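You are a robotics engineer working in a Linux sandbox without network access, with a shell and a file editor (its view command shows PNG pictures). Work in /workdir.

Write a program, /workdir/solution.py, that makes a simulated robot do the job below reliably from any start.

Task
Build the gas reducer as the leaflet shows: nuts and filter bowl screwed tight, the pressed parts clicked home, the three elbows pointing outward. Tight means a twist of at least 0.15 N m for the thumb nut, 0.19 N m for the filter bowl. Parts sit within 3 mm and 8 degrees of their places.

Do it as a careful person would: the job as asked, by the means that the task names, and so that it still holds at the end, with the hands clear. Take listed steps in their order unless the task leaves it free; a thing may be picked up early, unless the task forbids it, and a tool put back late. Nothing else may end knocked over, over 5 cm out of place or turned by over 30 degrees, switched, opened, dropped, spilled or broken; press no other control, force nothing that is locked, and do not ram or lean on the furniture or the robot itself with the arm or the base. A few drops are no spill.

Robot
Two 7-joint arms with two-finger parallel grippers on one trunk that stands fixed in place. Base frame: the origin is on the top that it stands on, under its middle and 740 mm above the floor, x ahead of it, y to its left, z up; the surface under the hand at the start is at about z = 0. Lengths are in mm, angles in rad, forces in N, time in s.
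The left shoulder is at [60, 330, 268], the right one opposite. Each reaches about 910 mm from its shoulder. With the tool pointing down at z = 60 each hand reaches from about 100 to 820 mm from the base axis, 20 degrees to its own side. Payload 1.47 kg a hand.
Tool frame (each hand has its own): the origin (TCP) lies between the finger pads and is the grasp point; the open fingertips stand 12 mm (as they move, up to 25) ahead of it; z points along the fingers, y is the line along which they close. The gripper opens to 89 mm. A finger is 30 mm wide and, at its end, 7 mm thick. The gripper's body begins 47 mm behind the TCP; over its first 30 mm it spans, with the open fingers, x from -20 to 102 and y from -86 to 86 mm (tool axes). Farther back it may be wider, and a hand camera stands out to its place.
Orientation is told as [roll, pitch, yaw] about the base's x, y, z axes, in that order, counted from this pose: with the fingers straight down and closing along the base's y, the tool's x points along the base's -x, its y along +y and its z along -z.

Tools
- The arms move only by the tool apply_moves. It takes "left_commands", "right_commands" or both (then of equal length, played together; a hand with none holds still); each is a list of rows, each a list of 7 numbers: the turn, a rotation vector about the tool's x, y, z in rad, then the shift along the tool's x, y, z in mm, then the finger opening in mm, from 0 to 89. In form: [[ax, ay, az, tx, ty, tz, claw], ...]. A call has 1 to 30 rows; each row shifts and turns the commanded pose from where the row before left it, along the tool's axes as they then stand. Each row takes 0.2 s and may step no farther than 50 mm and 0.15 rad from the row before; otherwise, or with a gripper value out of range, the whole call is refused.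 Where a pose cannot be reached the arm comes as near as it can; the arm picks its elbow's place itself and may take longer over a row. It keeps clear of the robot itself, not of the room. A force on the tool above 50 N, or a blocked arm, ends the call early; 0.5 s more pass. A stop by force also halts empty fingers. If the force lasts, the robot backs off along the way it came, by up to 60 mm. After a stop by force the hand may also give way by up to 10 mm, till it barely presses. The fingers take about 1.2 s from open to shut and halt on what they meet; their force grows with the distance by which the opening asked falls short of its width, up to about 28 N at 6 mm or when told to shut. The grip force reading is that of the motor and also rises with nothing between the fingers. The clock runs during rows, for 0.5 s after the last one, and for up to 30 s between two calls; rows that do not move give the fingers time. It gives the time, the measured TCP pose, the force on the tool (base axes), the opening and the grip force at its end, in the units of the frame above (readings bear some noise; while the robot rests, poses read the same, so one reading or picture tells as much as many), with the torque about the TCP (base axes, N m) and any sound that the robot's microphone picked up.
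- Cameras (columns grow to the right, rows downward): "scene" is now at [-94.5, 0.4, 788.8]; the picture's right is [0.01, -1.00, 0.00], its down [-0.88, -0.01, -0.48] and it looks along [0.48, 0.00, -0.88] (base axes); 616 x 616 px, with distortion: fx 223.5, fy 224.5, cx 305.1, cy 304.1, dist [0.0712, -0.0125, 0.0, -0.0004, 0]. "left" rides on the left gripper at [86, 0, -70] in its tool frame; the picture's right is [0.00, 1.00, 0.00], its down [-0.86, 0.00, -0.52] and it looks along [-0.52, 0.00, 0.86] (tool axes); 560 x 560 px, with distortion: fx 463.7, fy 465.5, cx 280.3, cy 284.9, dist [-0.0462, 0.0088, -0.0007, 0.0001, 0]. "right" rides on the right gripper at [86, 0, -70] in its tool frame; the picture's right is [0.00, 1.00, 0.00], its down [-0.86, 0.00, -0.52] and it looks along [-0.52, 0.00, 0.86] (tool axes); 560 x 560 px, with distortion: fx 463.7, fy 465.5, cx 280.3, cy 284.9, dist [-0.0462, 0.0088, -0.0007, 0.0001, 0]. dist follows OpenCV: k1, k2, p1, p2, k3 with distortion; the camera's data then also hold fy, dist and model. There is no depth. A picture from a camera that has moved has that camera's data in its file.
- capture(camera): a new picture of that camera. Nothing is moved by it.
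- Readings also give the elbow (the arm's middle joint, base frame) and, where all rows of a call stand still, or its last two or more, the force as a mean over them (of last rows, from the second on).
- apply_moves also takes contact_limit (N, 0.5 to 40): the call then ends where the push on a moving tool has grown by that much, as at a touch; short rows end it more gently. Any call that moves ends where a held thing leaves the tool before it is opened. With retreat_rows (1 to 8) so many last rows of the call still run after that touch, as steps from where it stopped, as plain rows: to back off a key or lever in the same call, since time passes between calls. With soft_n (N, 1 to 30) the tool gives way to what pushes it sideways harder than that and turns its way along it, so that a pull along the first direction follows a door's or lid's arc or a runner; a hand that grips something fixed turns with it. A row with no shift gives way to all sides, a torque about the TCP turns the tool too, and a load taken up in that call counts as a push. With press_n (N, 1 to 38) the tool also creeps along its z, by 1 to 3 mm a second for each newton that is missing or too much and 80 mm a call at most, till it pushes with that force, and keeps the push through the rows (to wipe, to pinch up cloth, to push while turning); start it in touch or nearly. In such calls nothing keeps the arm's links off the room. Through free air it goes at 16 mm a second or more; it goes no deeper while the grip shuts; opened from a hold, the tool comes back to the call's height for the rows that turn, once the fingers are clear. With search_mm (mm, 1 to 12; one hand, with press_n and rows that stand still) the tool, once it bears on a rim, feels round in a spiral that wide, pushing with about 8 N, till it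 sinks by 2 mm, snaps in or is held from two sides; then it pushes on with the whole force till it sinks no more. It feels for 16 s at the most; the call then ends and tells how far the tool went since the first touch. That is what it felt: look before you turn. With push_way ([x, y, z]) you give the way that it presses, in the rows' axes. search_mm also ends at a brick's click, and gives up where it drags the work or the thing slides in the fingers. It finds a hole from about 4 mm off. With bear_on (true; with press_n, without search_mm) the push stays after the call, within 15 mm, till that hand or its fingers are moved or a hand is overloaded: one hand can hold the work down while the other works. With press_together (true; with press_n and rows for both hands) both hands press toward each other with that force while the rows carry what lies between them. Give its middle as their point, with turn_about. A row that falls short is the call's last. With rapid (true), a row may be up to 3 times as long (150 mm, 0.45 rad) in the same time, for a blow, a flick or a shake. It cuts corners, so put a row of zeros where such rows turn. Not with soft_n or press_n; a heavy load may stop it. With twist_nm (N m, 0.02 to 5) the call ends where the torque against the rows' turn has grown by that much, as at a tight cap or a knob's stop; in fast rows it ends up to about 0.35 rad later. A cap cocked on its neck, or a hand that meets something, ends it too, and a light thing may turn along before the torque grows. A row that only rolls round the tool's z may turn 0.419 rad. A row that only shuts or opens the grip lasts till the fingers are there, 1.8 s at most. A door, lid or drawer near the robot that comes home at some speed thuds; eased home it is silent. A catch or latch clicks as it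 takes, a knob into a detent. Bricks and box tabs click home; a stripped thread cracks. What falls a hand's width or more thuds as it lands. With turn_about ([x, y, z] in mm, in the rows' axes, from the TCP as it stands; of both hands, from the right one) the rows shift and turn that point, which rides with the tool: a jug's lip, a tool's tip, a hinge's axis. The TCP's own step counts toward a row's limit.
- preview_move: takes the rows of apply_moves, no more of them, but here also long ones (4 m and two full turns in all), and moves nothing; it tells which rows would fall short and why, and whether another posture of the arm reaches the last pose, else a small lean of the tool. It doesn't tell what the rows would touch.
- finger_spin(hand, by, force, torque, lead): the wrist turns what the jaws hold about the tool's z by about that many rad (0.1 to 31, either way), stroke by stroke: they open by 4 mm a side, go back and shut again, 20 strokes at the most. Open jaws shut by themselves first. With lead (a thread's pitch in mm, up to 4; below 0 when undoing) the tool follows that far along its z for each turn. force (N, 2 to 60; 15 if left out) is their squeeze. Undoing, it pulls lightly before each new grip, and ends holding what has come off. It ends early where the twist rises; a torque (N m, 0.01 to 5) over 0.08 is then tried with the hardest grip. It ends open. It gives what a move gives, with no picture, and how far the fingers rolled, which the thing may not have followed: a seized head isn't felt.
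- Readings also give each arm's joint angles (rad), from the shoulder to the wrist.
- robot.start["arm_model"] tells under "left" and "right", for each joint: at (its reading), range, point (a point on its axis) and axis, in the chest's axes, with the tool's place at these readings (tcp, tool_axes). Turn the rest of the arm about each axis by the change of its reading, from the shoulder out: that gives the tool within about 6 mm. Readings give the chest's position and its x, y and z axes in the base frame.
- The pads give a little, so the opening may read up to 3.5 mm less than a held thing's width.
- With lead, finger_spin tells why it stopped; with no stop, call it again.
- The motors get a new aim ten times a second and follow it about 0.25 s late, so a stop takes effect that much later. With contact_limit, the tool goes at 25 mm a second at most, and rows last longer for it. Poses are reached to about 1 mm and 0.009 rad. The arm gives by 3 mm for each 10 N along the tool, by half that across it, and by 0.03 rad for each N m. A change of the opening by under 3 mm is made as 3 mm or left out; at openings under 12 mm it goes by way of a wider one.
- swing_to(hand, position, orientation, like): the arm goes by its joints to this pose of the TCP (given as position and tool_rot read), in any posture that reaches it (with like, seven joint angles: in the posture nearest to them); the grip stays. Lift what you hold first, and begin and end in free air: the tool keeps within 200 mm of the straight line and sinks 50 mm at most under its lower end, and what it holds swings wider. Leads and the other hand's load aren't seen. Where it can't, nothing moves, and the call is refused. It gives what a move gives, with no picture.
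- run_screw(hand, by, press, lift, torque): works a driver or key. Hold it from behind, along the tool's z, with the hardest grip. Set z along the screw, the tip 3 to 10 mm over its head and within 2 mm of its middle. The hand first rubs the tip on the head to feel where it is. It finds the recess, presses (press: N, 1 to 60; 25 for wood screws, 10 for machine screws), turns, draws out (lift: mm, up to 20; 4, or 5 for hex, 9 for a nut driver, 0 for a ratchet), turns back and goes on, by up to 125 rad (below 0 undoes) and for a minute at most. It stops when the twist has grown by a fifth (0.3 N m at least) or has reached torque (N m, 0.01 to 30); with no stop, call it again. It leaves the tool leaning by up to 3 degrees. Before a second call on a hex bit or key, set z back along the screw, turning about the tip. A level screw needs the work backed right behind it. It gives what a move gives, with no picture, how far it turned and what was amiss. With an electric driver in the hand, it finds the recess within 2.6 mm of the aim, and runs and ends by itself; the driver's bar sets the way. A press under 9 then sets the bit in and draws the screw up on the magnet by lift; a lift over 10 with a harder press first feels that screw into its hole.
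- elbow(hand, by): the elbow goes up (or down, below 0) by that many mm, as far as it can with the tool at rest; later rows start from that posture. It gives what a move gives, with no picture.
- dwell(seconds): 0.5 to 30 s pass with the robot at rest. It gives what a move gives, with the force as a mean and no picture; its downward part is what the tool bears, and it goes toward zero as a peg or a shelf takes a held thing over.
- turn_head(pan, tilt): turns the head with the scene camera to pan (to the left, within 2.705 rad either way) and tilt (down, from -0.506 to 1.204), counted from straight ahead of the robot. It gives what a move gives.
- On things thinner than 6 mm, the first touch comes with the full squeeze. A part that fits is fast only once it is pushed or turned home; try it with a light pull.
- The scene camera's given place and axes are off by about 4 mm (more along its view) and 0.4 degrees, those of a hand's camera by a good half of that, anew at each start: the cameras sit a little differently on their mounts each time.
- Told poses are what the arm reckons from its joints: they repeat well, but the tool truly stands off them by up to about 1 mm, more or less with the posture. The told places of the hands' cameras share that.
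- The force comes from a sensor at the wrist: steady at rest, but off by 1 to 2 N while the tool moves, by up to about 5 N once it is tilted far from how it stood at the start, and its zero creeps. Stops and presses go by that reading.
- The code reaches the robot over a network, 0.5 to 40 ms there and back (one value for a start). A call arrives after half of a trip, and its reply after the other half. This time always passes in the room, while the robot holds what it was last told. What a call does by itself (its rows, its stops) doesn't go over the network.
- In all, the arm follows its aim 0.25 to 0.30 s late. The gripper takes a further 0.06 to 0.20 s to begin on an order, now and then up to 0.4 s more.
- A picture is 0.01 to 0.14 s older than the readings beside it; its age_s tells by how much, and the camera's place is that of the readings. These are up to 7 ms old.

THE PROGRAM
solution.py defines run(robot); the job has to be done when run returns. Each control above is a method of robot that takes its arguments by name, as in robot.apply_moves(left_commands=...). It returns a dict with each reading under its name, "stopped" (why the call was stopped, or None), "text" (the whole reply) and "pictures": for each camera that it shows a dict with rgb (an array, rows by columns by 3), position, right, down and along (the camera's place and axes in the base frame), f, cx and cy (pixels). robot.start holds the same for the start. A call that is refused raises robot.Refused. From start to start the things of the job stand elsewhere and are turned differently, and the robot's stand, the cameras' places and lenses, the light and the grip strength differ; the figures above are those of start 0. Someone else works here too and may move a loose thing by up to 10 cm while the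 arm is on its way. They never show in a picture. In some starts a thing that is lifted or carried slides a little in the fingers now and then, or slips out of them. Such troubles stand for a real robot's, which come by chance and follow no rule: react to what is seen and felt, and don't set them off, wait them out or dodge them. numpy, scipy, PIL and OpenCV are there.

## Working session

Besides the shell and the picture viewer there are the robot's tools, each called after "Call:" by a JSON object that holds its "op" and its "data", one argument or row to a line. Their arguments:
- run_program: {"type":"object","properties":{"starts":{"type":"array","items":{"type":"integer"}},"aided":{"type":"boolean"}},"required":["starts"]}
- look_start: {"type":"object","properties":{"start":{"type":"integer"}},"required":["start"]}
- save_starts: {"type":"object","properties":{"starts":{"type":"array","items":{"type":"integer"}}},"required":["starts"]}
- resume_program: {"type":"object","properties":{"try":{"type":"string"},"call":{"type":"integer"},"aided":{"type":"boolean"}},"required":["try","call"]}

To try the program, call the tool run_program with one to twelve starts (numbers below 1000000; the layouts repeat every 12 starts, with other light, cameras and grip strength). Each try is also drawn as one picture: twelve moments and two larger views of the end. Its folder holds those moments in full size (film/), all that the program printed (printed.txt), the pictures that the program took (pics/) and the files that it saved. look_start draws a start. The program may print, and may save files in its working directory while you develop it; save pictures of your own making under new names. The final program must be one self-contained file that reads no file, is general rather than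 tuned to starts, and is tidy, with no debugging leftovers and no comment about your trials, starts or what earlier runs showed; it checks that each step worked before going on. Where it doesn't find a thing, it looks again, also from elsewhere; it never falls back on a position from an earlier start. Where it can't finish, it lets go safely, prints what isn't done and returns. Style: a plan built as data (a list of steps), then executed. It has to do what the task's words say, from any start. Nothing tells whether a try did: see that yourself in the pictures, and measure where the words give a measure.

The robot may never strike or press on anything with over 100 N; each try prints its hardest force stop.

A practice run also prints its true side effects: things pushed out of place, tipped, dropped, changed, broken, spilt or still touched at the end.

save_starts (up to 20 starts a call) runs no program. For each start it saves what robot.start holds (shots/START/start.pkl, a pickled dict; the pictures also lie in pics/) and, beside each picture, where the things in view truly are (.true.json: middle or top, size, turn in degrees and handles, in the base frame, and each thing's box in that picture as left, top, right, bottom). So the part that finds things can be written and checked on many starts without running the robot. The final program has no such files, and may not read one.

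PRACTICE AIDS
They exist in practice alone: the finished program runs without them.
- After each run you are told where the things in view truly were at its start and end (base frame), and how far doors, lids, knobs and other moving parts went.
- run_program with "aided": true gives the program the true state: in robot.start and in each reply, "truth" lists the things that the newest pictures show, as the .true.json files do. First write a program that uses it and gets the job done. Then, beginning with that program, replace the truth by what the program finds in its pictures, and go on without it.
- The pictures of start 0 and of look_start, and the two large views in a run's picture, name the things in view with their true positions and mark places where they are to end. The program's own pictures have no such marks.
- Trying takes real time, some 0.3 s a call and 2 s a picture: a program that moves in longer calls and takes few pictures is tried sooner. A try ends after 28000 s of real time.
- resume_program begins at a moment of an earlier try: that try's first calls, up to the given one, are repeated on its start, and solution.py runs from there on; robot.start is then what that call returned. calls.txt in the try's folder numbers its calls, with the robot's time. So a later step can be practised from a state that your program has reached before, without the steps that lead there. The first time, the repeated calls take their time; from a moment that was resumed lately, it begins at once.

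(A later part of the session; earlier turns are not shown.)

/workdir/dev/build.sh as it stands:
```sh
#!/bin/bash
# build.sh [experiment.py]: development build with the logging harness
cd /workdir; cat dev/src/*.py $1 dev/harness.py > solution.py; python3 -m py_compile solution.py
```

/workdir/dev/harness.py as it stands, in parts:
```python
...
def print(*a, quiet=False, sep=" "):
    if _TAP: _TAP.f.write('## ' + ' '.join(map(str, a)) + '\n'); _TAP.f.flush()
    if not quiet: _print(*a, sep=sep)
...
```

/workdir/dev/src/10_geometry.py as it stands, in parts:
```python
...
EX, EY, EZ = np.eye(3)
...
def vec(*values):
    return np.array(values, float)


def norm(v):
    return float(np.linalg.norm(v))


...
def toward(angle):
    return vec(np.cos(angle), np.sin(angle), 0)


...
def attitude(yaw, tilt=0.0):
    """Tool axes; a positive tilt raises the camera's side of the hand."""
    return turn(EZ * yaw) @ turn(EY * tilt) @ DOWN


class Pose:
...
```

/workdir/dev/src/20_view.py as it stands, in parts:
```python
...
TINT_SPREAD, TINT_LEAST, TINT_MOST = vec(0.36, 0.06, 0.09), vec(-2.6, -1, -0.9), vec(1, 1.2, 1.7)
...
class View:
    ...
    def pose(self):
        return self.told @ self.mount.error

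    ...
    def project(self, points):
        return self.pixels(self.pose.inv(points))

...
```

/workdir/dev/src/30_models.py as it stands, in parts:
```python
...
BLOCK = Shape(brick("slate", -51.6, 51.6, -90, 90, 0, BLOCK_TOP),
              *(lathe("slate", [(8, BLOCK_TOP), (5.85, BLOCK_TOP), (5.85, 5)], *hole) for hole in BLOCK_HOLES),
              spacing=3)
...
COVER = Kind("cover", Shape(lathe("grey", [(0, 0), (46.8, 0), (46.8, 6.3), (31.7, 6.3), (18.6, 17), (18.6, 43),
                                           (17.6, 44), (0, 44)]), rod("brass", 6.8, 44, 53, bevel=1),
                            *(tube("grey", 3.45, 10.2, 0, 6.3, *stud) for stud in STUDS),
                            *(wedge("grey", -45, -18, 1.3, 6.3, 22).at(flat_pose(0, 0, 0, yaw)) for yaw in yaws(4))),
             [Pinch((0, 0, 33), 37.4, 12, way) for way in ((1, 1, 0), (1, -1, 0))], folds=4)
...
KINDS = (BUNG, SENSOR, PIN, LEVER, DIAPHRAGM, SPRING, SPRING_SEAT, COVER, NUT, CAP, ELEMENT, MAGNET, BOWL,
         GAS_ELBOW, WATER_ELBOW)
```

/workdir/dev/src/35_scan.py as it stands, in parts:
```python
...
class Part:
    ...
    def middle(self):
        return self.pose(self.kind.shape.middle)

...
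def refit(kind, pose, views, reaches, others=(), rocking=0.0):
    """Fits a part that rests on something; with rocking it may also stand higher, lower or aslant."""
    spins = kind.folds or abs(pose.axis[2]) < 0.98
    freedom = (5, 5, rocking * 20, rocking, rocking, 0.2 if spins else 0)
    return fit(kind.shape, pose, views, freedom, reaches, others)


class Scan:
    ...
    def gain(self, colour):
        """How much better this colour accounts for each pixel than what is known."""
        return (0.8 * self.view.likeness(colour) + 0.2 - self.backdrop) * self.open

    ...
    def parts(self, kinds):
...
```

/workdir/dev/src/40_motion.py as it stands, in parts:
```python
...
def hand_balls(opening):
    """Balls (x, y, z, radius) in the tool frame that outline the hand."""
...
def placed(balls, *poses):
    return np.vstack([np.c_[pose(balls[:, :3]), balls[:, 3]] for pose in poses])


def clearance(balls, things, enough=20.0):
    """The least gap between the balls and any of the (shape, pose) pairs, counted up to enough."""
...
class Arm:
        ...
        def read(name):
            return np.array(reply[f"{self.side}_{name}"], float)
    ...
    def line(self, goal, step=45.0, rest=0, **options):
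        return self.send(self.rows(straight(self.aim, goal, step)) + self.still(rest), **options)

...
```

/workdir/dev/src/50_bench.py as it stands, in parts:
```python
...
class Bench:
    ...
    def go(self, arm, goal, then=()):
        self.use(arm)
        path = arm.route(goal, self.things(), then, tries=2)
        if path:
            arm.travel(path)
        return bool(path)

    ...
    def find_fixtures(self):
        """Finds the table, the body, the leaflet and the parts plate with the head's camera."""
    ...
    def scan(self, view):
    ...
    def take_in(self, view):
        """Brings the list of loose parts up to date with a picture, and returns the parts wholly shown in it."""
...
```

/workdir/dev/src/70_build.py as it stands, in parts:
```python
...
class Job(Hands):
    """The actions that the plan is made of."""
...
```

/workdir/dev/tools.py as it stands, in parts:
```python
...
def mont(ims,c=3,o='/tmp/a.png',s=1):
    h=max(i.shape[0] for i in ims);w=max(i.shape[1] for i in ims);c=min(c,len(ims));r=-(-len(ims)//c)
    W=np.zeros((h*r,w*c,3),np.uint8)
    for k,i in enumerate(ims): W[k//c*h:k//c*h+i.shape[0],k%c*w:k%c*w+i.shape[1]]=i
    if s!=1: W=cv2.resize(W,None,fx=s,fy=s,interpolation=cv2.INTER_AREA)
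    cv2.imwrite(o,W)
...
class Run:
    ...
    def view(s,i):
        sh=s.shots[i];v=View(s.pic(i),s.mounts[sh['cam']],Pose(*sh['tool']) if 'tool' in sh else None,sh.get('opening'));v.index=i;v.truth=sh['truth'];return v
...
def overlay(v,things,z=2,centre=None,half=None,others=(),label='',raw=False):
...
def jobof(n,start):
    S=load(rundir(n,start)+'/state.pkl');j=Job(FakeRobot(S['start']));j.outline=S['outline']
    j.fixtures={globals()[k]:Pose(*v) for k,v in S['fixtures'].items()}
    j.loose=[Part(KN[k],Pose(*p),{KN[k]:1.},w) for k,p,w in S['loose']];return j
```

```bash
cd /workdir; for s in 27 35; do echo "--- $s"; awk '/===== adjuster cap/{f=1} f' runs/023_start$s/log.txt | grep -v capture | awk '/## touch/{f=1} f' | head -14 | cut -c1-250; done; echo '--- 25';  awk '/===== cover/{f=1} f' runs/023_start25/log.txt | head -12 | cut -c1-250; echo '--- 29';  awk '/===== filter bowl/{f=1} f' runs/023_start29/log.txt | grep -v preview | head -36 | cut -c1-330
```

```text
--- 27
## touch True [ 0.73 -0.05 -0.9 ]
## relaxed [ 0.73 -0.05 -0.9 ] [-0.2 -0.4  0.3]
573 t1572.2 apply_moves {'left':(3,[0.0,0.0,0.0,0.0,0.0,0.0],29.9)} -> [346.1,99.8,133.1] [0.003,-0.009,2.889] [0.2,0.1,0.4] [-0.01,0.03,0.02] 29.9 0.0 q[0.4,-0.2,0.3,2.5,0.1,0.8,0.3] 
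574 t1575.0 apply_moves {'left':(9,[0.0,0.0,0.0,-0.47,0.16,-52.0],49.9)} -> [345.4,100.1,185.4] [-0.003,-0.011,2.89] [0.0,0.3,0.4] [-0.04,0.0,0.0] 49.9 0.1 q[0.4,-0.3,0.3,2.5,0.1,1.0,0.3] 
## body [345.38 100.     0.4 ] 0.0043 0.85 3715
## measure 1 [ 0.04  0.19 -0.02] [ 0.02 -0.06] yaw 15.0 0.85 444
## adjuster cap: the adjuster cap cannot be reached from above
## ===== adjuster cap
## adjuster cap: the adjuster cap cannot be reached from above
## ===== adjuster cap
## adjuster cap: the adjuster cap cannot be reached from above
## ===== adjuster cap
576 tNone preview_move {'left':(15,[-0.01,0.01,-1.0,158.84,-544.55,-145.36],49.9)} ->  every row is in reach
577 t1579.1 apply_moves {'left':(15,[-0.01,0.01,-1.0,158.84,-544.55,-145.36],49.9)} -> [374.5,623.1,329.0] [0.002,0.002,-2.391] [-0.1,0.0,0.3] [0.03,-0.03,0.01] 49.9 0.1 q[-0.3,-0.2,-0.4,1.9,-0.1,1.4,0.1] 
--- 35
## touch True [-0.07  0.38 -1.05]
## relaxed [-0.07  0.38 -1.05] [ 0.3  0.  -0.1]
500 t1471.0 apply_moves {'right':(3,[0.0,0.0,0.0,0.0,0.0,0.0],29.7)} -> [345.6,100.7,133.1] [0.003,-0.007,-2.618] [1.9,-0.3,0.7] [0.06,0.27,0.01] 30.0 0.0 q[0.6,0.3,0.4,2.0,-0.1,0.9,0.6] stops so far: 1, the hardest at 50 N
501 t1474.0 apply_moves {'right':(9,[0.0,0.0,0.0,-0.36,0.16,-52.0],49.7)} -> [344.8,100.4,184.7] [0.001,-0.005,-2.618] [1.7,-0.4,0.5] [0.08,0.25,0.0] 50.0 0.0 q[0.6,0.2,0.4,1.9,-0.1,1.0,0.5] stops so far: 1, the hardest at 50 N
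## body [345.38 100.42   0.51] 0.0039 0.82 3764
## measure 1 [-0.18  0.21  0.15] [0.01 0.12] yaw -0.2 0.85 429
## adjuster cap: the adjuster cap cannot be reached from above
## ===== adjuster cap
## adjuster cap: the adjuster cap cannot be reached from above
## ===== adjuster cap
## adjuster cap: the adjuster cap cannot be reached from above
## ===== adjuster cap
503 tNone preview_move {'right':(21,[0.0,0.0,1.27,83.95,813.2,-145.58],49.7)} ->  every row is in reach
504 t1479.8 apply_moves {'right':(21,[0.0,0.0,1.27,83.95,813.2,-145.58],49.7)} -> [376.4,-623.0,330.8] [-0.004,0.002,2.393] [1.8,0.1,0.5] [-0.01,0.28,0.01] 50.0 0.2 q[-0.3,-0.2,-0.4,1.9,-0.1,1.4,0.1] stops so far: 1, the hardest at 50 N
--- 25
## ===== cover
270 tNone preview_move {'left':(7,[0.0,0.01,-0.27,-102.51,-212.75,33.1],89.0)} ->  every row is in reach
271 t471.4 apply_moves {'left':(9,[0.0,0.01,-0.27,-102.51,-212.75,33.1],89.0)} -> [277.3,422.2,132.8] [0.0,-0.002,3.142] [0.2,-0.2,0.1] [0.03,0.03,0.0] 88.5 0.1 q[-0.1,-0.8,-0.3,2.9,-0.2,1.0,-0.2] 
272 tNone capture {'camera':'left'} -> #57 
## seen cover[257. 421.]1
## no move 0
273 tNone preview_move {'left':(9,[-0.17,-0.41,-0.78,13.98,-9.97,79.74],89.0)} ->  every row is in reach
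274 tNone preview_move {'left':(17,[-0.17,-0.41,-0.78,218.34,27.44,-18.92],89.0)} ->  every row is in reach
## move left yaw -2.36 tilt -0.45 open 51.4 to [445. 554.   0.] yaw -2.36 tries 1 price 9.1 effort 0.0 sprawl 0.11 0.19
275 t477.5 apply_moves {'left':(11,[-0.17,-0.41,-0.78,-5.59,-9.97,39.22],51.4)} -> [262.3,425.7,94.8] [-0.002,-0.45,-2.365] [-0.4,-0.5,0.1] [0.07,-0.07,-0.02] 51.5 0.2 q[-0.2,-0.3,-0.3,2.7,0.0,1.1,0.2] 
276 tNone capture {'camera':'left'} -> #58 
## there [-0.8  -0.41  0.  ] 0.39 0.85
--- 29
## ===== filter bowl
580 t1592.4 apply_moves {'left':(12,[0.05,0.28,0.4,94.75,-261.18,1.13],89.0)} -> [494.2,417.3,124.0] [0.0,-0.002,2.749] [-0.8,0.7,0.0] [-0.12,-0.14,0.02] 88.8 0.1 q[-0.3,0.1,0.1,2.3,-0.0,0.8,-0.6] 
581 tNone capture {'camera':'left'} -> #114 
## seen filter bowl[475. 426.]-0
## move left yaw -3.37 tilt 0.95 open 51.5 to [345. 187.  36.] yaw -3.37 tries 1 price 9.8 effort 0.0 sprawl 0.02 0.13
584 t1596.3 apply_moves {'left':(11,[0.08,0.95,-0.16,-47.63,0.15,15.85],51.5)} -> [457.5,429.7,89.1] [0.004,0.951,2.915] [0.0,0.9,0.8] [-0.04,0.13,-0.05] 52.1 0.1 q[-0.2,-0.1,-0.2,2.7,2.2,0.6,-2.7] 
585 tNone capture {'camera':'left'} -> #115 
## there [ 0.3  -0.34  0.  ] 0.83 0.92
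586 t1597.3 apply_moves {'left':(1,[0.01,-0.0,-0.0,-7.77,0.31,6.32],51.5)} -> [458.1,429.3,79.1] [0.001,0.951,2.92] [-0.2,0.5,0.9] [0.0,0.12,0.02] 52.1 0.1 q[-0.2,-0.0,-0.2,2.7,2.2,0.7,-2.7] 
587 t1600.4 apply_moves {'left':(5,[0.0,0.0,0.0,-39.11,-0.0,27.97],51.5),'contact_limit':6} -> [458.3,429.1,30.8] [0.003,0.951,2.92] [-0.1,0.7,0.3] [-0.04,0.06,-0.01] 52.1 0.1 q[-0.2,0.2,-0.2,2.7,2.3,0.8,-2.9] 
588 tNone capture {'camera':'left'} -> #116 
## there [0.   0.03 0.  ] 0.72 0.89
## between [475.39 425.17  18.28] up [-1.    0.02  0.  ] off [ 0.26 -0.13 -0.22]
589 t1602.3 apply_moves {'left':(3,[0.0,0.0,0.0,0.0,0.0,0.0],29.5)} -> [458.3,429.1,30.9] [0.003,0.951,2.92] [-0.4,0.7,1.4] [-0.06,0.02,-0.04] 38.1 24.1 q[-0.2,0.2,-0.2,2.7,2.3,0.8,-2.9] 
## width 0.6
590 t1603.6 apply_moves {'left':(4,[0.0,0.0,0.0,52.91,0.11,-37.76],29.5)} -> [458.4,428.4,96.0] [0.003,0.951,2.92] [0.0,0.4,-1.0] [0.0,0.13,-0.01] 38.1 24.1 q[-0.2,-0.1,-0.2,2.7,2.2,0.6,-2.7] 
592 t1609.2 apply_moves {'left':(24,[0.02,-1.56,-0.25,54.44,256.64,48.15],29.5)} -> [356.0,184.6,133.4] [-0.004,-0.618,2.896] [-0.5,1.3,-1.9] [-0.17,-0.08,0.11] 38.1 23.7 q[-0.2,0.2,0.6,2.1,0.0,1.5,0.2] 
593 tNone capture {'camera':'left'} -> #117 
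## hold [0.38 0.32 0.01] [-0.01 -0.69  0.05] 0.87
## hold [0.46 0.24 0.45] [ 0.01 -0.24  0.25] 0.89
## body [344.39 100.19   0.32] -0.0026 0.69 1849
594 t1610.2 apply_moves {'left':(1,[-0.0,0.01,-0.0,0.67,-0.45,0.14],29.5)} -> [356.9,184.9,132.8] [0.002,-0.604,2.894] [-0.3,1.1,-1.7] [-0.16,-0.09,0.1] 38.1 23.6 q[-0.2,0.2,0.6,2.1,0.0,1.4,0.2] 
595 t1611.5 apply_moves {'left':(4,[0.0,0.0,0.0,6.27,0.01,9.04],29.5)} -> [356.6,184.9,122.1] [0.001,-0.606,2.894] [-0.5,1.1,-2.2] [-0.15,-0.07,0.09] 38.1 24.1 q[-0.2,0.2,0.6,2.2,-0.0,1.4,0.2] 
596 t1618.1 apply_moves {'left':(30,[0.0,-0.0,-0.0,20.35,-0.02,29.41],29.5),'contact_limit':3} -> [356.6,185.0,85.3] [0.002,-0.605,2.892] [-0.7,1.3,-1.7] [-0.2,-0.13,0.09] 38.1 23.8 q[-0.2,0.3,0.6,2.2,-0.1,1.3,0.2] 
597 t1619.6 apply_moves {'left':(9,[0.0,-0.0,-0.0,6.11,0.0,8.82],29.5),'contact_limit':3} -> [356.5,184.6,80.7] [0.002,-0.606,2.894] [-0.5,1.8,-1.8] [-0.12,-0.15,0.1] 38.1 23.9 q[-0.2,0.3,0.6,2.2,-0.1,1.3,0.2] stopped in row 5 (left hand): the force on the tool changed by as much as was asked; the commanded pose now lies on the 
## touch True [-0.05 -0.41  1.59]
598 t1636.8 apply_moves {'left':(4,[0.0,0.0,0.0,0.0,0.0,0.0],29.5),'press_n':6,'search_mm':4,'push_way':[0.5695842938384343,-0.001643864752889454,0.8219312805345993]} -> [358.9,187.6,80.8] [0.045,-0.614,2.948] [-2.0,-0.8,0.7] [-0.23,-0.02,0.14] 38.1 23.6 q[-0.2,0.3,0.6,2.2,0.0,1.3,0.2] the left tool went since the first touch: [
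## search [1.57 0.22 1.84] 
599 t1638.2 apply_moves {'left':(4,[0.0,0.0,0.0,-0.78,0.46,-0.71],29.5)} -> [358.9,187.5,80.8] [0.045,-0.614,2.95] [-2.3,-0.1,-1.2] [-0.2,-0.05,0.12] 38.1 23.5 q[-0.2,0.3,0.6,2.2,0.0,1.3,0.2] 
600 t1639.6 apply_moves {'left':(4,[0.0,0.0,0.0,-0.46,0.31,-0.1],29.5)} -> [358.8,187.4,81.3] [0.037,-0.618,2.955] [-0.9,0.5,-2.0] [-0.19,-0.1,0.11] 38.1 23.8 q[-0.2,0.3,0.6,2.2,-0.0,1.3,0.2] 
## relaxed [1.35 0.29 2.37] [-0.4 -0.6  0.2]
601 t1642.0 apply_moves {'left':(9,[0.0,0.0,0.0,-31.06,1.62,-43.66],29.5)} -> [358.8,187.4,135.4] [0.035,-0.618,2.955] [-0.2,1.2,-2.0] [-0.16,-0.04,0.09] 38.1 24.2 q[-0.2,0.2,0.6,2.1,0.1,1.4,0.2] 
603 t1643.4 apply_moves {'left':(4,[0.07,0.01,0.05,-1.13,2.8,1.52],29.5)} -> [356.6,185.1,135.5] [0.002,-0.607,2.897] [-0.8,1.0,-1.8] [-0.15,-0.14,0.08] 38.1 24.3 q[-0.2,0.2,0.6,2.1,0.0,1.4,0.2] 
604 tNone capture {'camera':'left'} -> #118 
## hold [-0.32 -0.03  0.  ] [-0.01 -0.05  0.04] 0.53
## hold [ 1.18 -0.33  2.44] [-0.06  0.09  0.35] 0.81
```

```bash
cd /workdir; echo '--- 25';  awk '/===== cover/{f=1} f' runs/023_start25/log.txt | grep '##' | head -24 | cut -c1-150; echo '--- 29';  awk '/^604 /{f=1} f' runs/023_start29/log.txt | grep -v preview | head -16 | sed 's/ q\[[^]]*\]//' | cut -c1-420; echo; for s in 24 30 33 34; do awk '/===== filter bowl/{f=1} /===== gas/{f=0} f' runs/023_start$s/log.txt | grep -E '## (touch|search|measure|spun)' | cut -c1-130;  awk '/===== adjuster cap/{f=1} /===== filter el/{f=0} f' runs/023_start$s/log.txt | grep -E '## (touch|search|measure|top|pressed)|heard' | cut -c1-130; done
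cat > /tmp/v.py <<'E'
exec(open('/workdir/dev/tools.py').read())
r=Run(23,25); r2=Run(23,29)
ims=[cv2.imread(r.files[i])[::-1,::-1] for i in (58,59)]+[cv2.imread(r2.files[i])[::-1,::-1] for i in (118,119)]
mont(ims,4,s=.7)
E
python3 /tmp/v.py
```

```text
--- 25
## ===== cover
## seen cover[257. 421.]1
## no move 0
## move left yaw -2.36 tilt -0.45 open 51.4 to [445. 554.   0.] yaw -2.36 tries 1 price 9.1 effort 0.0 sprawl 0.11 0.19
## there [-0.8  -0.41  0.  ] 0.39 0.85
## there [-0.29  0.11  0.  ] 0.27 0.62
## cover: the cover is no longer where it was
## ===== cover
## seen cover[257. 420.]1 valve pin[292. 468.]1
## no move 0
## move left yaw -2.36 tilt -0.45 open 51.4 to [445. 554.   0.] yaw -2.36 tries 1 price 9.1 effort 0.0 sprawl 0.11 0.2
## there [-0.65  0.07  0.  ] 0.4 0.85
## there [-0.6  -0.15  0.  ] 0.27 0.63
## cover: the cover is no longer where it was
## ===== cover
## seen cover[257. 421.]1 valve pin[291. 468.]1
## no move 0
## move left yaw -2.36 tilt -0.45 open 51.4 to [445. 554.   0.] yaw -2.36 tries 1 price 9.1 effort 0.0 sprawl 0.12 0.22
## there [-0.72 -0.14  0.  ] 0.4 0.85
## there [-0.56 -0.01  0.  ] 0.27 0.63
## cover: the cover is no longer where it was
## ===== cover
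## seen cover[257. 420.]1 valve pin[291. 468.]1
## no move 0
--- 29
604 tNone capture {'camera':'left'} -> #118 
## hold [-0.32 -0.03  0.  ] [-0.01 -0.05  0.04] 0.53
## hold [ 1.18 -0.33  2.44] [-0.06  0.09  0.35] 0.81
## body [344.27 100.41   0.52] -0.0035 0.7 1858
605 t1644.4 apply_moves {'left':(1,[0.0,0.0,0.0,1.5,0.03,2.25],29.5)} -> [356.4,185.1,132.1] [0.0,-0.606,2.899] [-0.3,0.8,-1.8] [-0.12,-0.11,0.06] 38.1 24.1 
606 t1645.8 apply_moves {'left':(4,[0.0,0.0,0.0,6.26,0.02,9.04],29.5)} -> [356.0,185.1,121.5] [-0.003,-0.601,2.901] [-0.7,1.1,-1.9] [-0.15,-0.12,0.08] 38.1 24.1 
607 t1652.4 apply_moves {'left':(30,[0.0,-0.0,0.0,20.4,-0.01,28.92],29.5),'contact_limit':3} -> [356.5,185.5,84.8] [0.002,-0.606,2.89] [-1.1,1.4,-1.9] [-0.18,-0.16,0.11] 38.1 23.7 
608 t1653.8 apply_moves {'left':(9,[0.0,-0.0,0.0,6.14,-0.01,8.66],29.5),'contact_limit':3} -> [356.9,184.9,81.9] [0.002,-0.607,2.89] [-0.6,1.4,0.0] [-0.16,-0.11,0.11] 38.1 23.7 stopped in row 5 (left hand): the force on the tool changed by as much as was asked; the commanded pose now lies on the row's line, as far along as the tool got
## touch True [ 0.29 -0.24  2.92]
609 t1660.4 apply_moves {'left':(4,[0.0,0.0,0.0,0.0,0.0,0.0],29.5),'press_n':6,'search_mm':4,'push_way':[0.5704059418337222,-0.0016427247633187675,0.8213612865092534]} -> [358.6,184.4,80.9] [0.004,-0.612,2.871] [-0.4,1.0,0.4] [-0.14,-0.1,0.1] 38.1 23.6 the left tool went since the first touch: [1.7, -0.5, -1.0] | stopped in row 4 (left hand): it sank and bears again, or is held from two sides; the commanded pose is n
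## search [ 1.82 -0.53  1.98] : it sank and bears again, or is held from two sides; the comm
610 t1661.7 apply_moves {'left':(4,[0.0,0.0,0.0,-0.42,0.01,-0.71],29.5)} -> [358.6,184.4,80.9] [0.004,-0.612,2.871] [0.7,0.7,-4.2] [-0.16,-0.1,0.11] 38.1 23.6 
611 t1663.1 apply_moves {'left':(4,[0.0,0.0,0.0,0.71,0.0,0.51],29.5)} -> [358.6,184.4,80.9] [0.004,-0.612,2.871] [0.6,0.8,-4.3] [-0.17,-0.1,0.11] 38.1 24.0 
612 t1664.5 apply_moves {'left':(4,[0.0,0.0,0.0,0.71,-0.01,0.55],29.5)} -> [358.6,184.4,80.9] [0.004,-0.612,2.871] [-0.6,1.2,-0.1] [-0.17,-0.1,0.11] 38.1 23.6 
613 t1665.9 apply_moves {'left':(4,[0.0,0.0,0.0,-0.36,-0.02,-0.54],29.5)} -> [358.6,184.4,80.9] [0.004,-0.612,2.871] [-0.5,1.2,-0.1] [-0.16,-0.07,0.1] 38.1 23.6 
614 t1667.3 apply_moves {'left':(4,[0.0,0.0,0.0,-0.35,-0.03,-0.55],29.5)} -> [358.6,184.4,80.9] [0.004,-0.612,2.871] [-2.8,-0.3,-2.9] [-0.16,-0.1,0.13] 38.1 23.9 

## touch True [-0.21  0.73  0.63]
## measure 1 [-0.13  0.18  4.53] [-0.01  0.1 ] yaw -49.1 0.85 873
## spun [0.26 1.08 0.48] 18.692 the twist at the wrist rose to the torque asked for
## spun [ 0.76 -0.32  0.68] 0.0 the twist at the wrist rose to the torque asked for
## measure 1 [-0.    0.48 -0.06] [-0.07  0.21] yaw -49.1 0.83 904
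## touch True [ 0.29  0.38 -0.98]
## measure 1 [0.28 0.38 0.78] [0.09 0.05] yaw -0.0 0.79 439
## top 0.68
## pressed 12 0.28 [-1.3 -1.2 13.7] 0
## pressed 18 0.08 [-1.5 -1.8 19. ] 0
561 t1524.0 apply_moves {'right':(8,[0.0,0.0,0.0,0.0,0.0,0.0],0.0),'press_n':24,'push_way':[-0.1993041590517109,0.2260554013746946
## pressed 24 -1.12 [-2.4 -2.8 25.8] 1
## measure 1 [ 0.07  0.2  -1.14] [0.18 0.07] yaw -0.0 0.66 383
## touch True [ 0.14 -0.16  0.8 ]
## measure 1 [ 0.01 -0.14  3.78] [-0.08  0.16] yaw -52.4 0.88 896
## spun [-0.68  0.93  0.15] 18.483 the twist at the wrist rose to the torque asked for
## spun [-0.18 -0.17 -0.55] 0.017 the twist at the wrist rose to the torque asked for
## measure 1 [-0.03  0.49 -0.13] [-0.05  0.25] yaw -52.4 0.85 902
## touch True [-0.28 -0.13 -0.7 ]
## measure 1 [-0.01 -0.1   1.16] [0.05 0.01] yaw -0.2 0.85 434
## top 1.04
## pressed 12 0.54 [ 0.1 -0.5 12.1] 0
535 t1467.0 apply_moves {'right':(8,[0.0,0.0,0.0,0.0,0.0,0.0],0.0),'press_n':18,'push_way':[-0.19526702861433595,0.226374778117615
## pressed 18 -0.66 [-1.2 -3.4 19.8] 1
## measure 1 [ 0.16 -0.08 -0.21] [ 0.06 -0.01] yaw -0.2 0.78 470
## touch True [-0.71 -0.03  0.68]
## measure 1 [0.13 0.1  4.51] [ 0.1 -0. ] yaw 180.0 0.87 876
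## spun [ 0.09 -0.07  0.28] 17.977 the twist at the wrist rose to the torque asked for
## spun [-0.31  0.13 -0.12] 0.017 the twist at the wrist rose to the torque asked for
## measure 1 [0.02 0.07 0.05] [0.27 0.04] yaw 180.0 0.86 900
## touch True [-0.2  -0.2   3.55]
521 t1491.7 apply_moves {'right':(4,[0.0,0.0,0.0,0.0,0.0,0.0],12.7),'press_n':6,'search_mm':4,'push_way':[0.006999942833473393,0.0
## search [ 0.29 -0.67 -2.64] ): it sank and bears again, or is held from two sides; the com
## measure 1 [ 0.03 -0.16  0.88] [-0.13  0.1 ] yaw 30.0 0.76 430
## touch True [0.01 0.05 1.05]
## measure 1 [0.23 0.3  4.59] [-0.    0.01] yaw 179.7 0.83 874
## spun [0.27 0.87 0.01] 18.117 the twist at the wrist rose to the torque asked for
## spun [-0.73  0.67 -0.49] 0.0 the twist at the wrist rose to the torque asked for
## measure 1 [-0.13  0.16 -0.22] [0.3  0.05] yaw 179.7 0.79 898
## touch True [ 0.25  0.26 -1.26]
## measure 1 [0.16 0.23 0.7 ] [0.1  0.14] yaw -0.1 0.85 436
## top 1.67
## pressed 12 1.17 [-1.1 -1.4 12.7] 0
530 t1458.5 apply_moves {'right':(8,[0.0,0.0,0.0,0.0,0.0,0.0],0.0),'press_n':18,'push_way':[-0.29591958617597364,-0.00461009033468
## pressed 18 -0.03 [-3.  -1.9 18.7] 1
## measure 1 [ 0.12  0.27 -1.16] [0.06 0.02] yaw -0.1 0.79 470
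```

View /tmp/a.png

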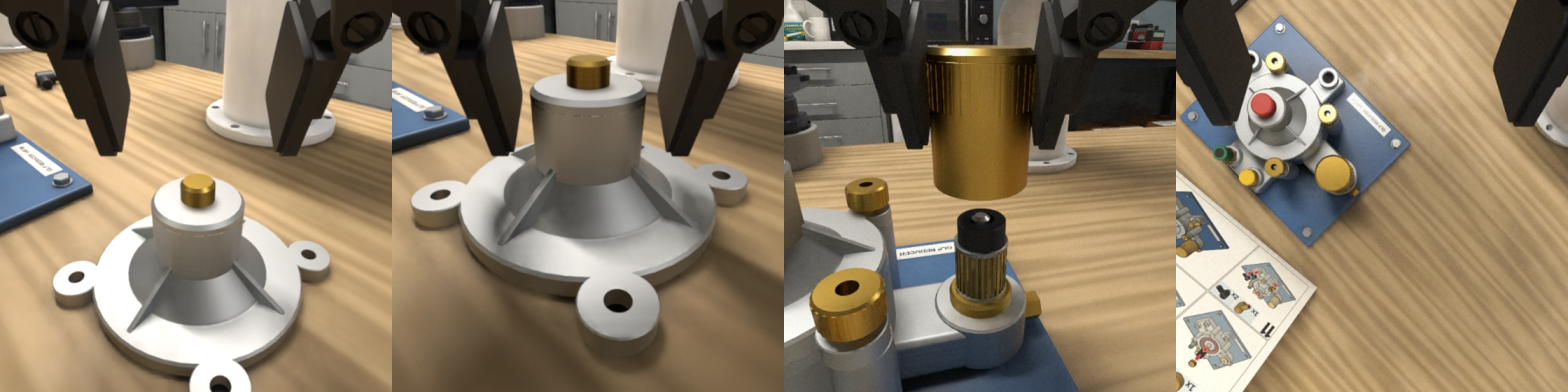

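```bash
cd /workdir; grep -h "left the tool" runs/0{13,14,15,16,17,18,19,20,21,22,23}_*/log.txt | sed 's/ q\[[^]]*\]//' | cut -c1-290; cat > /tmp/v.py <<'E'
exec(open('/workdir/dev/tools.py').read())
r=Run(23,25); j=jobof(23,25)
v=r.view(57); j.links=lambda v:[]
P=j.take_in(v) if 0 else j.scan(v).parts(KINDS)
print([(p.kind.name,p.pose.p,p.pose.yaw,p.pose.axis) for p in P]); print([t for t in v.truth if 'cover' in t['name']])
p=P[0]
ims=[]
for i in (57,58,59):
    v=r.view(i); f=refit(COVER,p.pose,[v],(12,8,5,3,2)); print(f.score,f.pose.yaw)
    ims.append(overlay(v,[(COVER.shape,f.pose)],z=1))
mont(ims,3)
E
python3 /tmp/v.py
```

```text
234 t412.3 apply_moves {'right':(20,[0.0,-0.0,1.58,-142.47,-57.6,-9.36],2.1999999999999993)} -> [287.8,130.2,150.7] [0.001,-0.007,-0.293] [-0.2,0.0,-0.2] [0.02,-0.02,0.01] 3.0 0.2 heard: thud | stopped in row 5 (right hand): the held thing left the tool; the commanded pose is now the measu
616 t1670.3 apply_moves {'left':(9,[0.0,0.0,0.0,-30.96,0.18,-44.11],29.5)} -> [359.0,183.7,135.6] [0.004,-0.607,2.871] [-0.8,1.3,0.1] [-0.16,-0.11,0.1] 28.9 0.0 stopped in row 7 (left hand): the held thing left the tool; the commanded pose is now the measured one
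190 t327.2 apply_moves {'right':(28,[-0.67,-0.0,-2.82,31.49,189.02,18.55],2.1999999999999993)} -> [167.3,-96.4,97.3] [0.063,-0.562,-1.675] [0.6,0.5,0.2] [-0.05,0.08,-0.03] 1.9 0.1 stopped in row 25 (right hand): the held thing left the tool; the commanded pose is now the measured one
466 t1216.4 apply_moves {'right':(4,[0.0,0.0,0.0,0.13,-0.13,-65.0],12.100000000000001)} -> [520.6,-305.3,89.9] [0.0,0.005,-3.138] [0.2,0.2,0.0] [-0.02,0.03,0.01] 12.5 0.1 stopped in row 4 (right hand): the held thing left the tool; the commanded pose is now the measured one
[('cover', array([257.49, 420.83,   0.  ]), -0.0075426216504259624, array([0., 0., 1.]))]
[{'name': 'reducer cover', 'centre': [257.0, 421.0, 27.0], 'size': [99.0, 99.0, 53.0], 'yaw': -173.0, 'tilt': 0, 'foot_top_z': [0.0, 53.0]}]
0.5013343731039296 -0.008293601052574706
0.38545399138596986 -0.006912507432324855
0.27472250950934307 -0.0076944953021989
```

View /tmp/a.png

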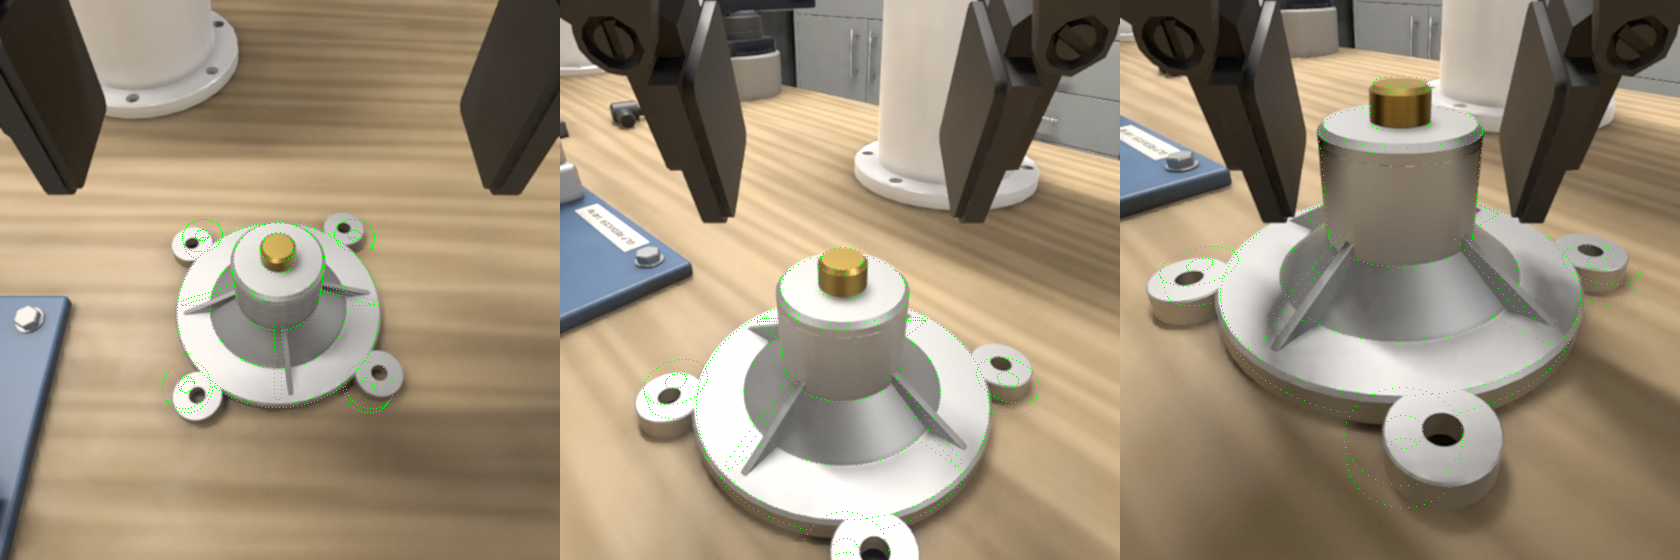

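```bash
cd /workdir; for s in 30 27 25; do echo "--- $s"; awk '/===== valve lever/{f=1} /===== diaph/{f=0} f' runs/023_start$s/log.txt | grep -E '##|fall short|out of reach' | grep -vE '## (body|there|width|relaxed)' | sed 's/.*-> //' | cut -c1-235 | uniq | head -34; done; grep -B3 -m1 'hardest at' runs/023_start35/log.txt | cut -c1-400
```

```text
--- 30
## ===== valve lever
## seen diaphragm[142. 128.]1? valve lever[ 97. 220.]1 spring seat[ 33. 189.]1
## no move 1
## move right yaw -4.36 tilt -0.6 open 24.2 to [ 480. -183.    0.] yaw 1.57 tries 1 price 19.5 effort 5.0 sprawl 0.27 0.11
## between [ 96.22 222.52   3.7 ] up [-0.  0.  1.] off [ 0.13 -0.3  -0.19]
 right hand would fall short: row 2 (row 2: the arm would meet the other arm; short by 18.0 mm and 0.0 rad; another posture of the arm reaches the last pose)
 right hand would fall short: row 2 (row 2: the arm would meet the other arm; short by 17.0 mm and 0.0 rad; another posture of the arm reaches the last pose)
## valve lever: there is no way for the valve lever to its place
## ===== valve lever
[93.9,229.4,128.4] [-0.005,-0.601,1.923] [0.5,-0.4,-0.2] [0.05,0.06,0.04] 10.6 22.7 q[0.8,0.3,0.7,2.3,0.6,0.1,2.1] right hand out of reach, approached as far as the arm can: row 2 (row 2: the arm would meet the other arm; short by 17.0
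## valve lever: the right arm fell short
## ===== valve lever
## valve lever: the valve lever slipped out of the fingers
## ===== valve lever
## seen diaphragm[143. 127.]1? main spring[ 389. -186.]1 water elbow[ 351. -291.]0 valve lever[188. -59.]1 thumb nut[135.  -1.]1 thumb nut[ 418. -284.]1?
## seen diaphragm[142. 128.]1? valve lever[187. -58.]1 thumb nut[135.  -0.]1
## move left yaw 1.49 tilt 0.0 open 24.2 to [345. -11.  46.] yaw -1.57 tries 1 price 7.7 effort 1.0 sprawl 0.01 0.0
## between [187.01 -58.21   3.32] up [ 0. -0.  1.] off [ 0.05 -0.06  0.04]
## hold [-0.23  0.   -0.  ] [ 0.   -0.38  0.  ] 0.91
## hold [-0.28 -0.    1.59] [ 0.   -1.12  0.  ] 0.99
## touch True [ 0.99 -1.06  2.12]
## search [ 1.28 -1.43 -1.83] : it sank and bears again, or is held from two sides; the comm
## measure 1 [1.72 0.52 2.62] [-0.51  1.98] yaw 0.9 0.76 393
--- 27
## ===== valve lever
## seen valve lever[175. 300.]1
## no move 3
## move right yaw -3.23 tilt -0.45 open 24.2 to [ 466. -245.    0.] yaw -3.14 tries 1 price 16.3 effort 3.7 sprawl 0.87 0.89
## between [174.18 300.06   3.52] up [0. 0. 1.] off [-0.76  0.69  0.29]
## hold [-0.3   0.36 -0.  ] [0.01 0.16 0.01] 0.85
## hold [-0.29  0.24 -0.97] [0.21 0.37 0.09] 0.87
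## seen thumb nut[ 364. -229.]1 thumb nut[ 349. -312.]1 valve pin[ 494. -245.]1
## seen water elbow[439. -77.]0 valve lever[ 481. -244.]1 thumb nut[ 373. -130.]1 thumb nut[ 364. -229.]1 thumb nut[ 348. -312.]1
## seen thumb nut[ 365. -229.]1 thumb nut[ 349. -312.]1 valve pin[ 494. -245.]1
## seen water elbow[439. -77.]0 valve lever[ 482. -244.]1 thumb nut[ 373. -130.]1 thumb nut[ 348. -312.]1 thumb nut[ 364. -229.]1
## seen main spring[466. 153.]1 gas elbow[162.  89.]0 water elbow[439. -77.]0 water elbow[ 147. -140.]0? valve lever[ 481. -244.]1 adjuster cap[477.  51.]1 thumb nut[ 363. -229.]1 thumb nut[ 372. -129.]1 thumb nut[368. -79.]1
## seen water elbow[ 147. -140.]0 valve lever[ 480. -244.]1 thumb nut[ 363. -229.]1 thumb nut[ 347. -312.]1
## seen
## seen gas elbow[160.  92.]0 water elbow[ 147. -139.]0 thumb nut[368. -79.]1?
## seen main spring[467. 154.]1 water elbow[439. -77.]0 adjuster cap[477.  51.]1 thumb nut[ 364. -228.]1? thumb nut[369. -79.]1? thumb nut[ 373. -129.]1?
## seen gas elbow[ 482. -236.]0?
## seen diaphragm[219. 470.]1? main spring[468. 155.]1 gas elbow[160.  92.]0 spring seat[337. 314.]1
## seen cover[358. 521.]1? filter bowl[472. 422.]-0 main spring[468. 153.]1? spring seat[338. 313.]1 filter element[370. 387.]1 ring magnet[436. 313.]1 adjuster cap[246. 474.]1?
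## seen cover[358. 523.]1 diaphragm[220. 471.]1 spring seat[338. 314.]1 filter element[369. 389.]1
## seen water elbow[440. -78.]0 main spring[466. 153.]1 adjuster cap[478.  50.]1 thumb nut[ 373. -130.]1?
## seen filter element[406. 505.]1?
## seen
## seen valve pin[ 489. -244.]-0
## seen
## seen valve lever[ 481. -245.]1?
## seen water elbow[439. -77.]0 main spring[466. 154.]1 thumb nut[369. -79.]1 adjuster cap[477.  51.]1 ring magnet[435. 312.]1 gas elbow[480. 426.]0? thumb nut[ 373. -129.]1?
## valve lever: no valve lever is to be seen
## ===== valve lever
## seen valve lever[ 480. -244.]1 thumb nut[ 348. -311.]1
## move right yaw -3.13 tilt 0.0 open 24.2 to [345.  88.  45.] yaw -1.57 tries 1 price 6.4 effort 0.0 sprawl 0.01 0.18
## between [ 480.55 -244.75    3.53] up [-0.  0.  1.] off [ 0.14 -0.03  0.24]
## hold [-0.01 -0.21  0.  ] [0.   0.08 0.  ] 0.79
## hold [-0.04 -0.3   1.24] [ 0.07 -0.4   0.03] 0.9
--- 25
## ===== valve lever
## seen main spring[348. 570.]1? valve lever[240. 646.]1
## move left yaw -2.44 tilt 0.0 open 24.2 to [346. 188.  46.] yaw 1.57 tries 1 price 6.6 effort 0.1 sprawl 0.14 0.07
## between [238.89 644.61   3.83] up [-0.  0.  1.] off [ 0.21 -0.03 -0.26]
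## hold [-0.2  -0.05 -0.  ] [ 0.01 -0.24  0.04] 0.42
## hold [ 3.34  0.35 -2.19] [0.57 2.02 0.17] 0.65
## valve lever: the valve lever sits askew in the fingers
## ===== valve lever
## hold [-0.1  -0.19  0.  ] [0.01 0.69 0.01] 0.61
## hold [ 0.22 -0.25 -1.69] [-0.28  0.68 -0.52] 0.68
## seen thumb nut[ 478. -144.]1 valve lever[447. -75.]1 thumb nut[369. -22.]1 thumb nut[464.  41.]1? ring magnet[ 356. -162.]0?
## move left yaw -3.92 tilt 0.0 open 24.2 to [345. 188.  46.] yaw 1.57 tries 1 price 6.3 effort 0.1 sprawl 0.0 0.05
## between [446.45 -75.42   3.66] up [-0. -0.  1.] off [-0.79  0.03 -0.46]
## hold [-0.27  0.25  0.  ] [0.01 0.12 0.  ] 0.6
## hold [-0.09 -0.23 -0.28] [0.07 1.02 0.18] 0.6
## touch True [ 0.91 -0.59 -1.06]
## measure 1 [ 0.69 -0.81 -0.26] [2.29 1.67] yaw -0.2 0.79 556
## pushed 15 [0.11 0.2  3.34] [-0.8 -1.7 16.4] 0
102 t195.1 apply_moves {'right':(8,[0.0,0.0,0.0,0.0,0.0,0.0],0.0),'press_n':20,'push_way':[0.7719507328447389,0.2602717384931764,0.5799574882715202]} -> [423.9,99.2,64.9] [-0.023,-0.784,1.936] [-1.0,-1.6,21.3] [0.37,0.26,0.1] 18.1 27.9 q[0.6,0.5,0.1,2.0,1.2,0.7,0.9] 
## pushed 20 [ 0.26 -0.1   2.87] [-1.  -1.6 21.3] 0
103 t196.7 apply_moves {'right':(8,[0.0,0.0,0.0,0.0,0.0,0.0],0.0),'press_n':25,'push_way':[0.7742465060281067,0.2651788675408838,0.5746499074332154]} -> [423.9,99.2,61.7] [-0.024,-0.789,1.935] [0.9,-0.1,0.6] [0.01,0.13,0.07] 18.1 28.0 q[0.6,0.5,0.1,2.0,1.2,0.7,0.9] stops so far: 1, the hardest at 50 N | stopped in row 6 (right hand): the force on the tool passed its limit at 50 N (the readings are
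```

```bash
cd /workdir; awk '/===== valve lever/{f=1} /===== diaph/{f=0} f' runs/023_start27/log.txt | grep -B1 -E 'seen.*(valve pin|gas elbow\[ 482)' | grep capture; awk '/===== valve lever/{f=1} /===== diaph/{f=0} f' runs/023_start25/log.txt | grep -B1 -m1 '## hold' | head -1;  awk '/===== valve lever/{f=1} /===== diaph/{f=0} f' runs/023_start30/log.txt | grep capture | tail -1
```

```text
223 tNone capture {'camera':'right'} -> #48 
229 tNone capture {'camera':'right'} -> #50 
250 tNone capture {'camera':'right'} -> #57 
279 tNone capture {'camera':'right'} -> #65 
170 tNone capture {'camera':'left'} -> #35 
218 tNone capture {'camera':'left'} -> #39 
```

```bash
cd /workdir; cat > /tmp/v.py <<'E'
exec(open('/workdir/dev/tools.py').read())
r=Run(23,27); j=jobof(23,27); j.links=lambda v:[]
ims=[]
for i in (48,49,57):
    v=r.view(i); c=vec(481,-244,4)
    ims.append(overlay(v,[],z=2,centre=c,half=85,raw=True))
    s=j.scan(v); g=s.gain('orange'); u=v.project(c[None])[0].round().astype(int)
    G=cv2.warpAffine(g.astype(np.float32),np.float32([[1,0,85-u[0]],[0,1,85-u[1]]]),(170,170))
    ims.append(cv2.cvtColor(cv2.resize(((G[::-1,::-1]+1)*127).astype(np.uint8),None,fx=2,fy=2),cv2.COLOR_GRAY2BGR))
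    for dx in (-18,-10,0,10,18):
        u=v.project((c+(dx,0,3.5))[None])[0].round().astype(int).clip(0,559); print(i,dx,np.array([t[u[1],u[0]] for t in v.tints])*TINT_SPREAD/3+TINT_LEAST,v.rgb[u[1],u[0]])
r=Run(23,25);v=r.view(35); ims.append(overlay(v,[],z=1,centre=v.tool((0,0,22)),half=170,raw=True))
r=Run(23,30);v=r.view(39); ims.append(overlay(v,[],z=1,centre=vec(345,0,48),half=170,raw=True)); print([t for t in v.truth if 'valve' in t['name']])
mont(ims,4)
E
python3 /tmp/v.py
```

```text
48 -18 [0.28 0.02 0.06] [242 199 142]
48 -10 [ 0.4  -0.02 -0.  ] [241 211 157]
48 0 [ 0.4  -0.08 -0.06] [241 223 176]
48 10 [ 0.4  -0.12 -0.12] [239 231 195]
48 18 [ 0.4  -0.14 -0.12] [241 235 203]
49 -18 [-0.08  0.3   0.21] [189 116  66]
49 -10 [-0.2   0.3   0.21] [174 105  60]
49 0 [-0.2   0.32  0.21] [163  97  55]
49 10 [-0.32  0.34  0.18] [153  89  53]
49 18 [-0.32  0.34  0.21] [147  86  48]
57 -18 [-0.8   0.14 -0.  ] [58 35 21]
57 -10 [ 0.4  -0.12 -0.12] [233 225 191]
57 0 [ 0.52 -0.14 -0.12] [235 229 195]
57 10 [ 0.52 -0.14 -0.15] [236 232 202]
57 18 [ 0.52 -0.14 -0.15] [235 232 202]
[{'name': 'valve pin', 'centre': [345.0, 17.0, 37.0], 'size': [12.0, 12.0, 14.0], 'yaw': 119.0, 'tilt': 0, 'foot_top_z': [30.0, 45.0]}, {'name': 'valve lever', 'centre': [346.0, 2.0, 49.0], 'size': [44.0, 28.0, 8.0], 'yaw': -90.0, 'tilt': 0, 'foot_top_z': [45.0, 53.0]}]
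```

View /tmp/a.png

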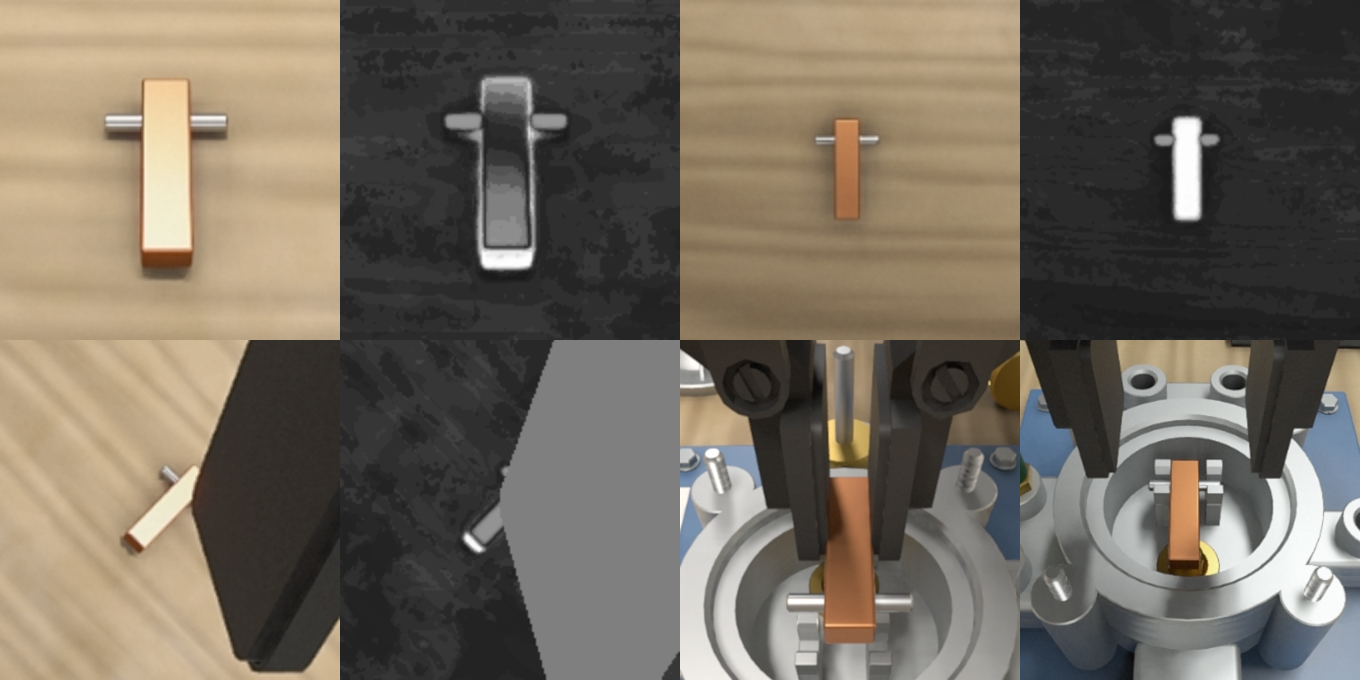

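```bash
cd /workdir; cat > /tmp/v.py <<'E'
exec(open('/workdir/dev/tools.py').read())
for s in (24,25,27,29,30,31,32,33,34,35):
    j=jobof(23,s); print(s,[(p.kind.name,p.middle[:2].round()) for p in j.loose if norm(p.middle)<230], j.fixtures[BLOCK].p.round())
E
python3 /tmp/v.py
cat > dev/e10.py <<'E'
def run(robot):
    job = Job(robot); job.find_fixtures()
    L, R = job.arms
    foot = vec(0, 0, 0)
    for arm, bearing in ((R, -.6), (R, -.3), (R, 0), (R, .6), (R, .9), (L, -.9), (L, .6)):
        P = lambda r, z=93: Pose(foot + toward(bearing) * r + EZ * z, attitude(bearing + np.pi, -.45))
        arm.claw = 12.
        try:
            if not job.go(arm, P(170, 110)): print('no go', arm.side, bearing); continue
        except Trouble as e: print(e); continue
        res = []
        for z in (32, 50, 75, 110, 150):
            arm.line(P(135, z), rest=2)
            r = min(r for r in range(60, 136, 2) if clearance(placed(hand_balls(12), P(r, z)), job.trunk[:1]) > 4)
            rep = arm.line(P(r, z), rest=2, contact_limit=4)
            B = placed(hand_balls(12), arm.pose); d = np.linalg.norm(B[:, :2] - foot[:2], axis=1) - B[:, 3]
            res.append((z, r, round(norm(arm.pose.p[:2])), round(d.min()), round(B[d.argmin(), 2]), 'gap', round(clearance(B, job.trunk[:1], 60)), bool(rep['stopped']), 'out of reach' in rep['text']))
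            arm.line(P(135, z))
        print(arm.side, bearing, *res)
        arm.line(P(170, 110), rest=1)
E
dev/build.sh dev/e10.py
```

```text
24 [('temperature sensor', array([  69., -159.])), ('thumb nut', array([146., -79.])), ('filter bowl', array([202.,  18.])), ('main spring', array([122.,  28.]))] [ 264. -251.    0.]
25 [('thumb nut', array([87., 20.])), ('water elbow', array([153.,  38.]))] [265. -51.   0.]
27 [('water elbow', array([ 146., -139.])), ('gas elbow', array([160.,  92.]))] [ 264. -150.    0.]
29 [('water elbow', array([136., -42.])), ('valve lever', array([144., 153.])), ('thumb nut', array([184.,  73.])), ('temperature sensor', array([131., -91.])), ('adjuster cap', array([ 146., -164.]))] [ 265. -150.    0.]
30 [('diaphragm', array([143., 128.])), ('spring seat', array([ 34., 189.])), ('thumb nut', array([135.,   0.])), ('temperature sensor', array([127., -90.]))] [ 266. -250.    0.]
31 [('filter element', array([202.,  86.])), ('inlet bung', array([102.,  66.])), ('gas elbow', array([ 155., -119.]))] [ 265. -150.    0.]
32 [('water elbow', array([142., -77.])), ('temperature sensor', array([125., 154.])), ('thumb nut', array([ 63., 163.]))] [266. -50.   0.]
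33 [('main spring', array([146., 109.])), ('thumb nut', array([  29., -135.])), ('adjuster cap', array([149.,   7.]))] [ 257. -157.    0.]
34 [('cover', array([149., 138.])), ('diaphragm', array([137.,  -2.]))] [ 279. -308.    0.]
35 [('gas elbow', array([ 81., -52.])), ('temperature sensor', array([ 125., -178.])), ('thumb nut', array([170., -84.])), ('thumb nut', array([ 106., -122.])), ('adjuster cap', array([156.,  55.]))] [ 265. -150.    0.]
```

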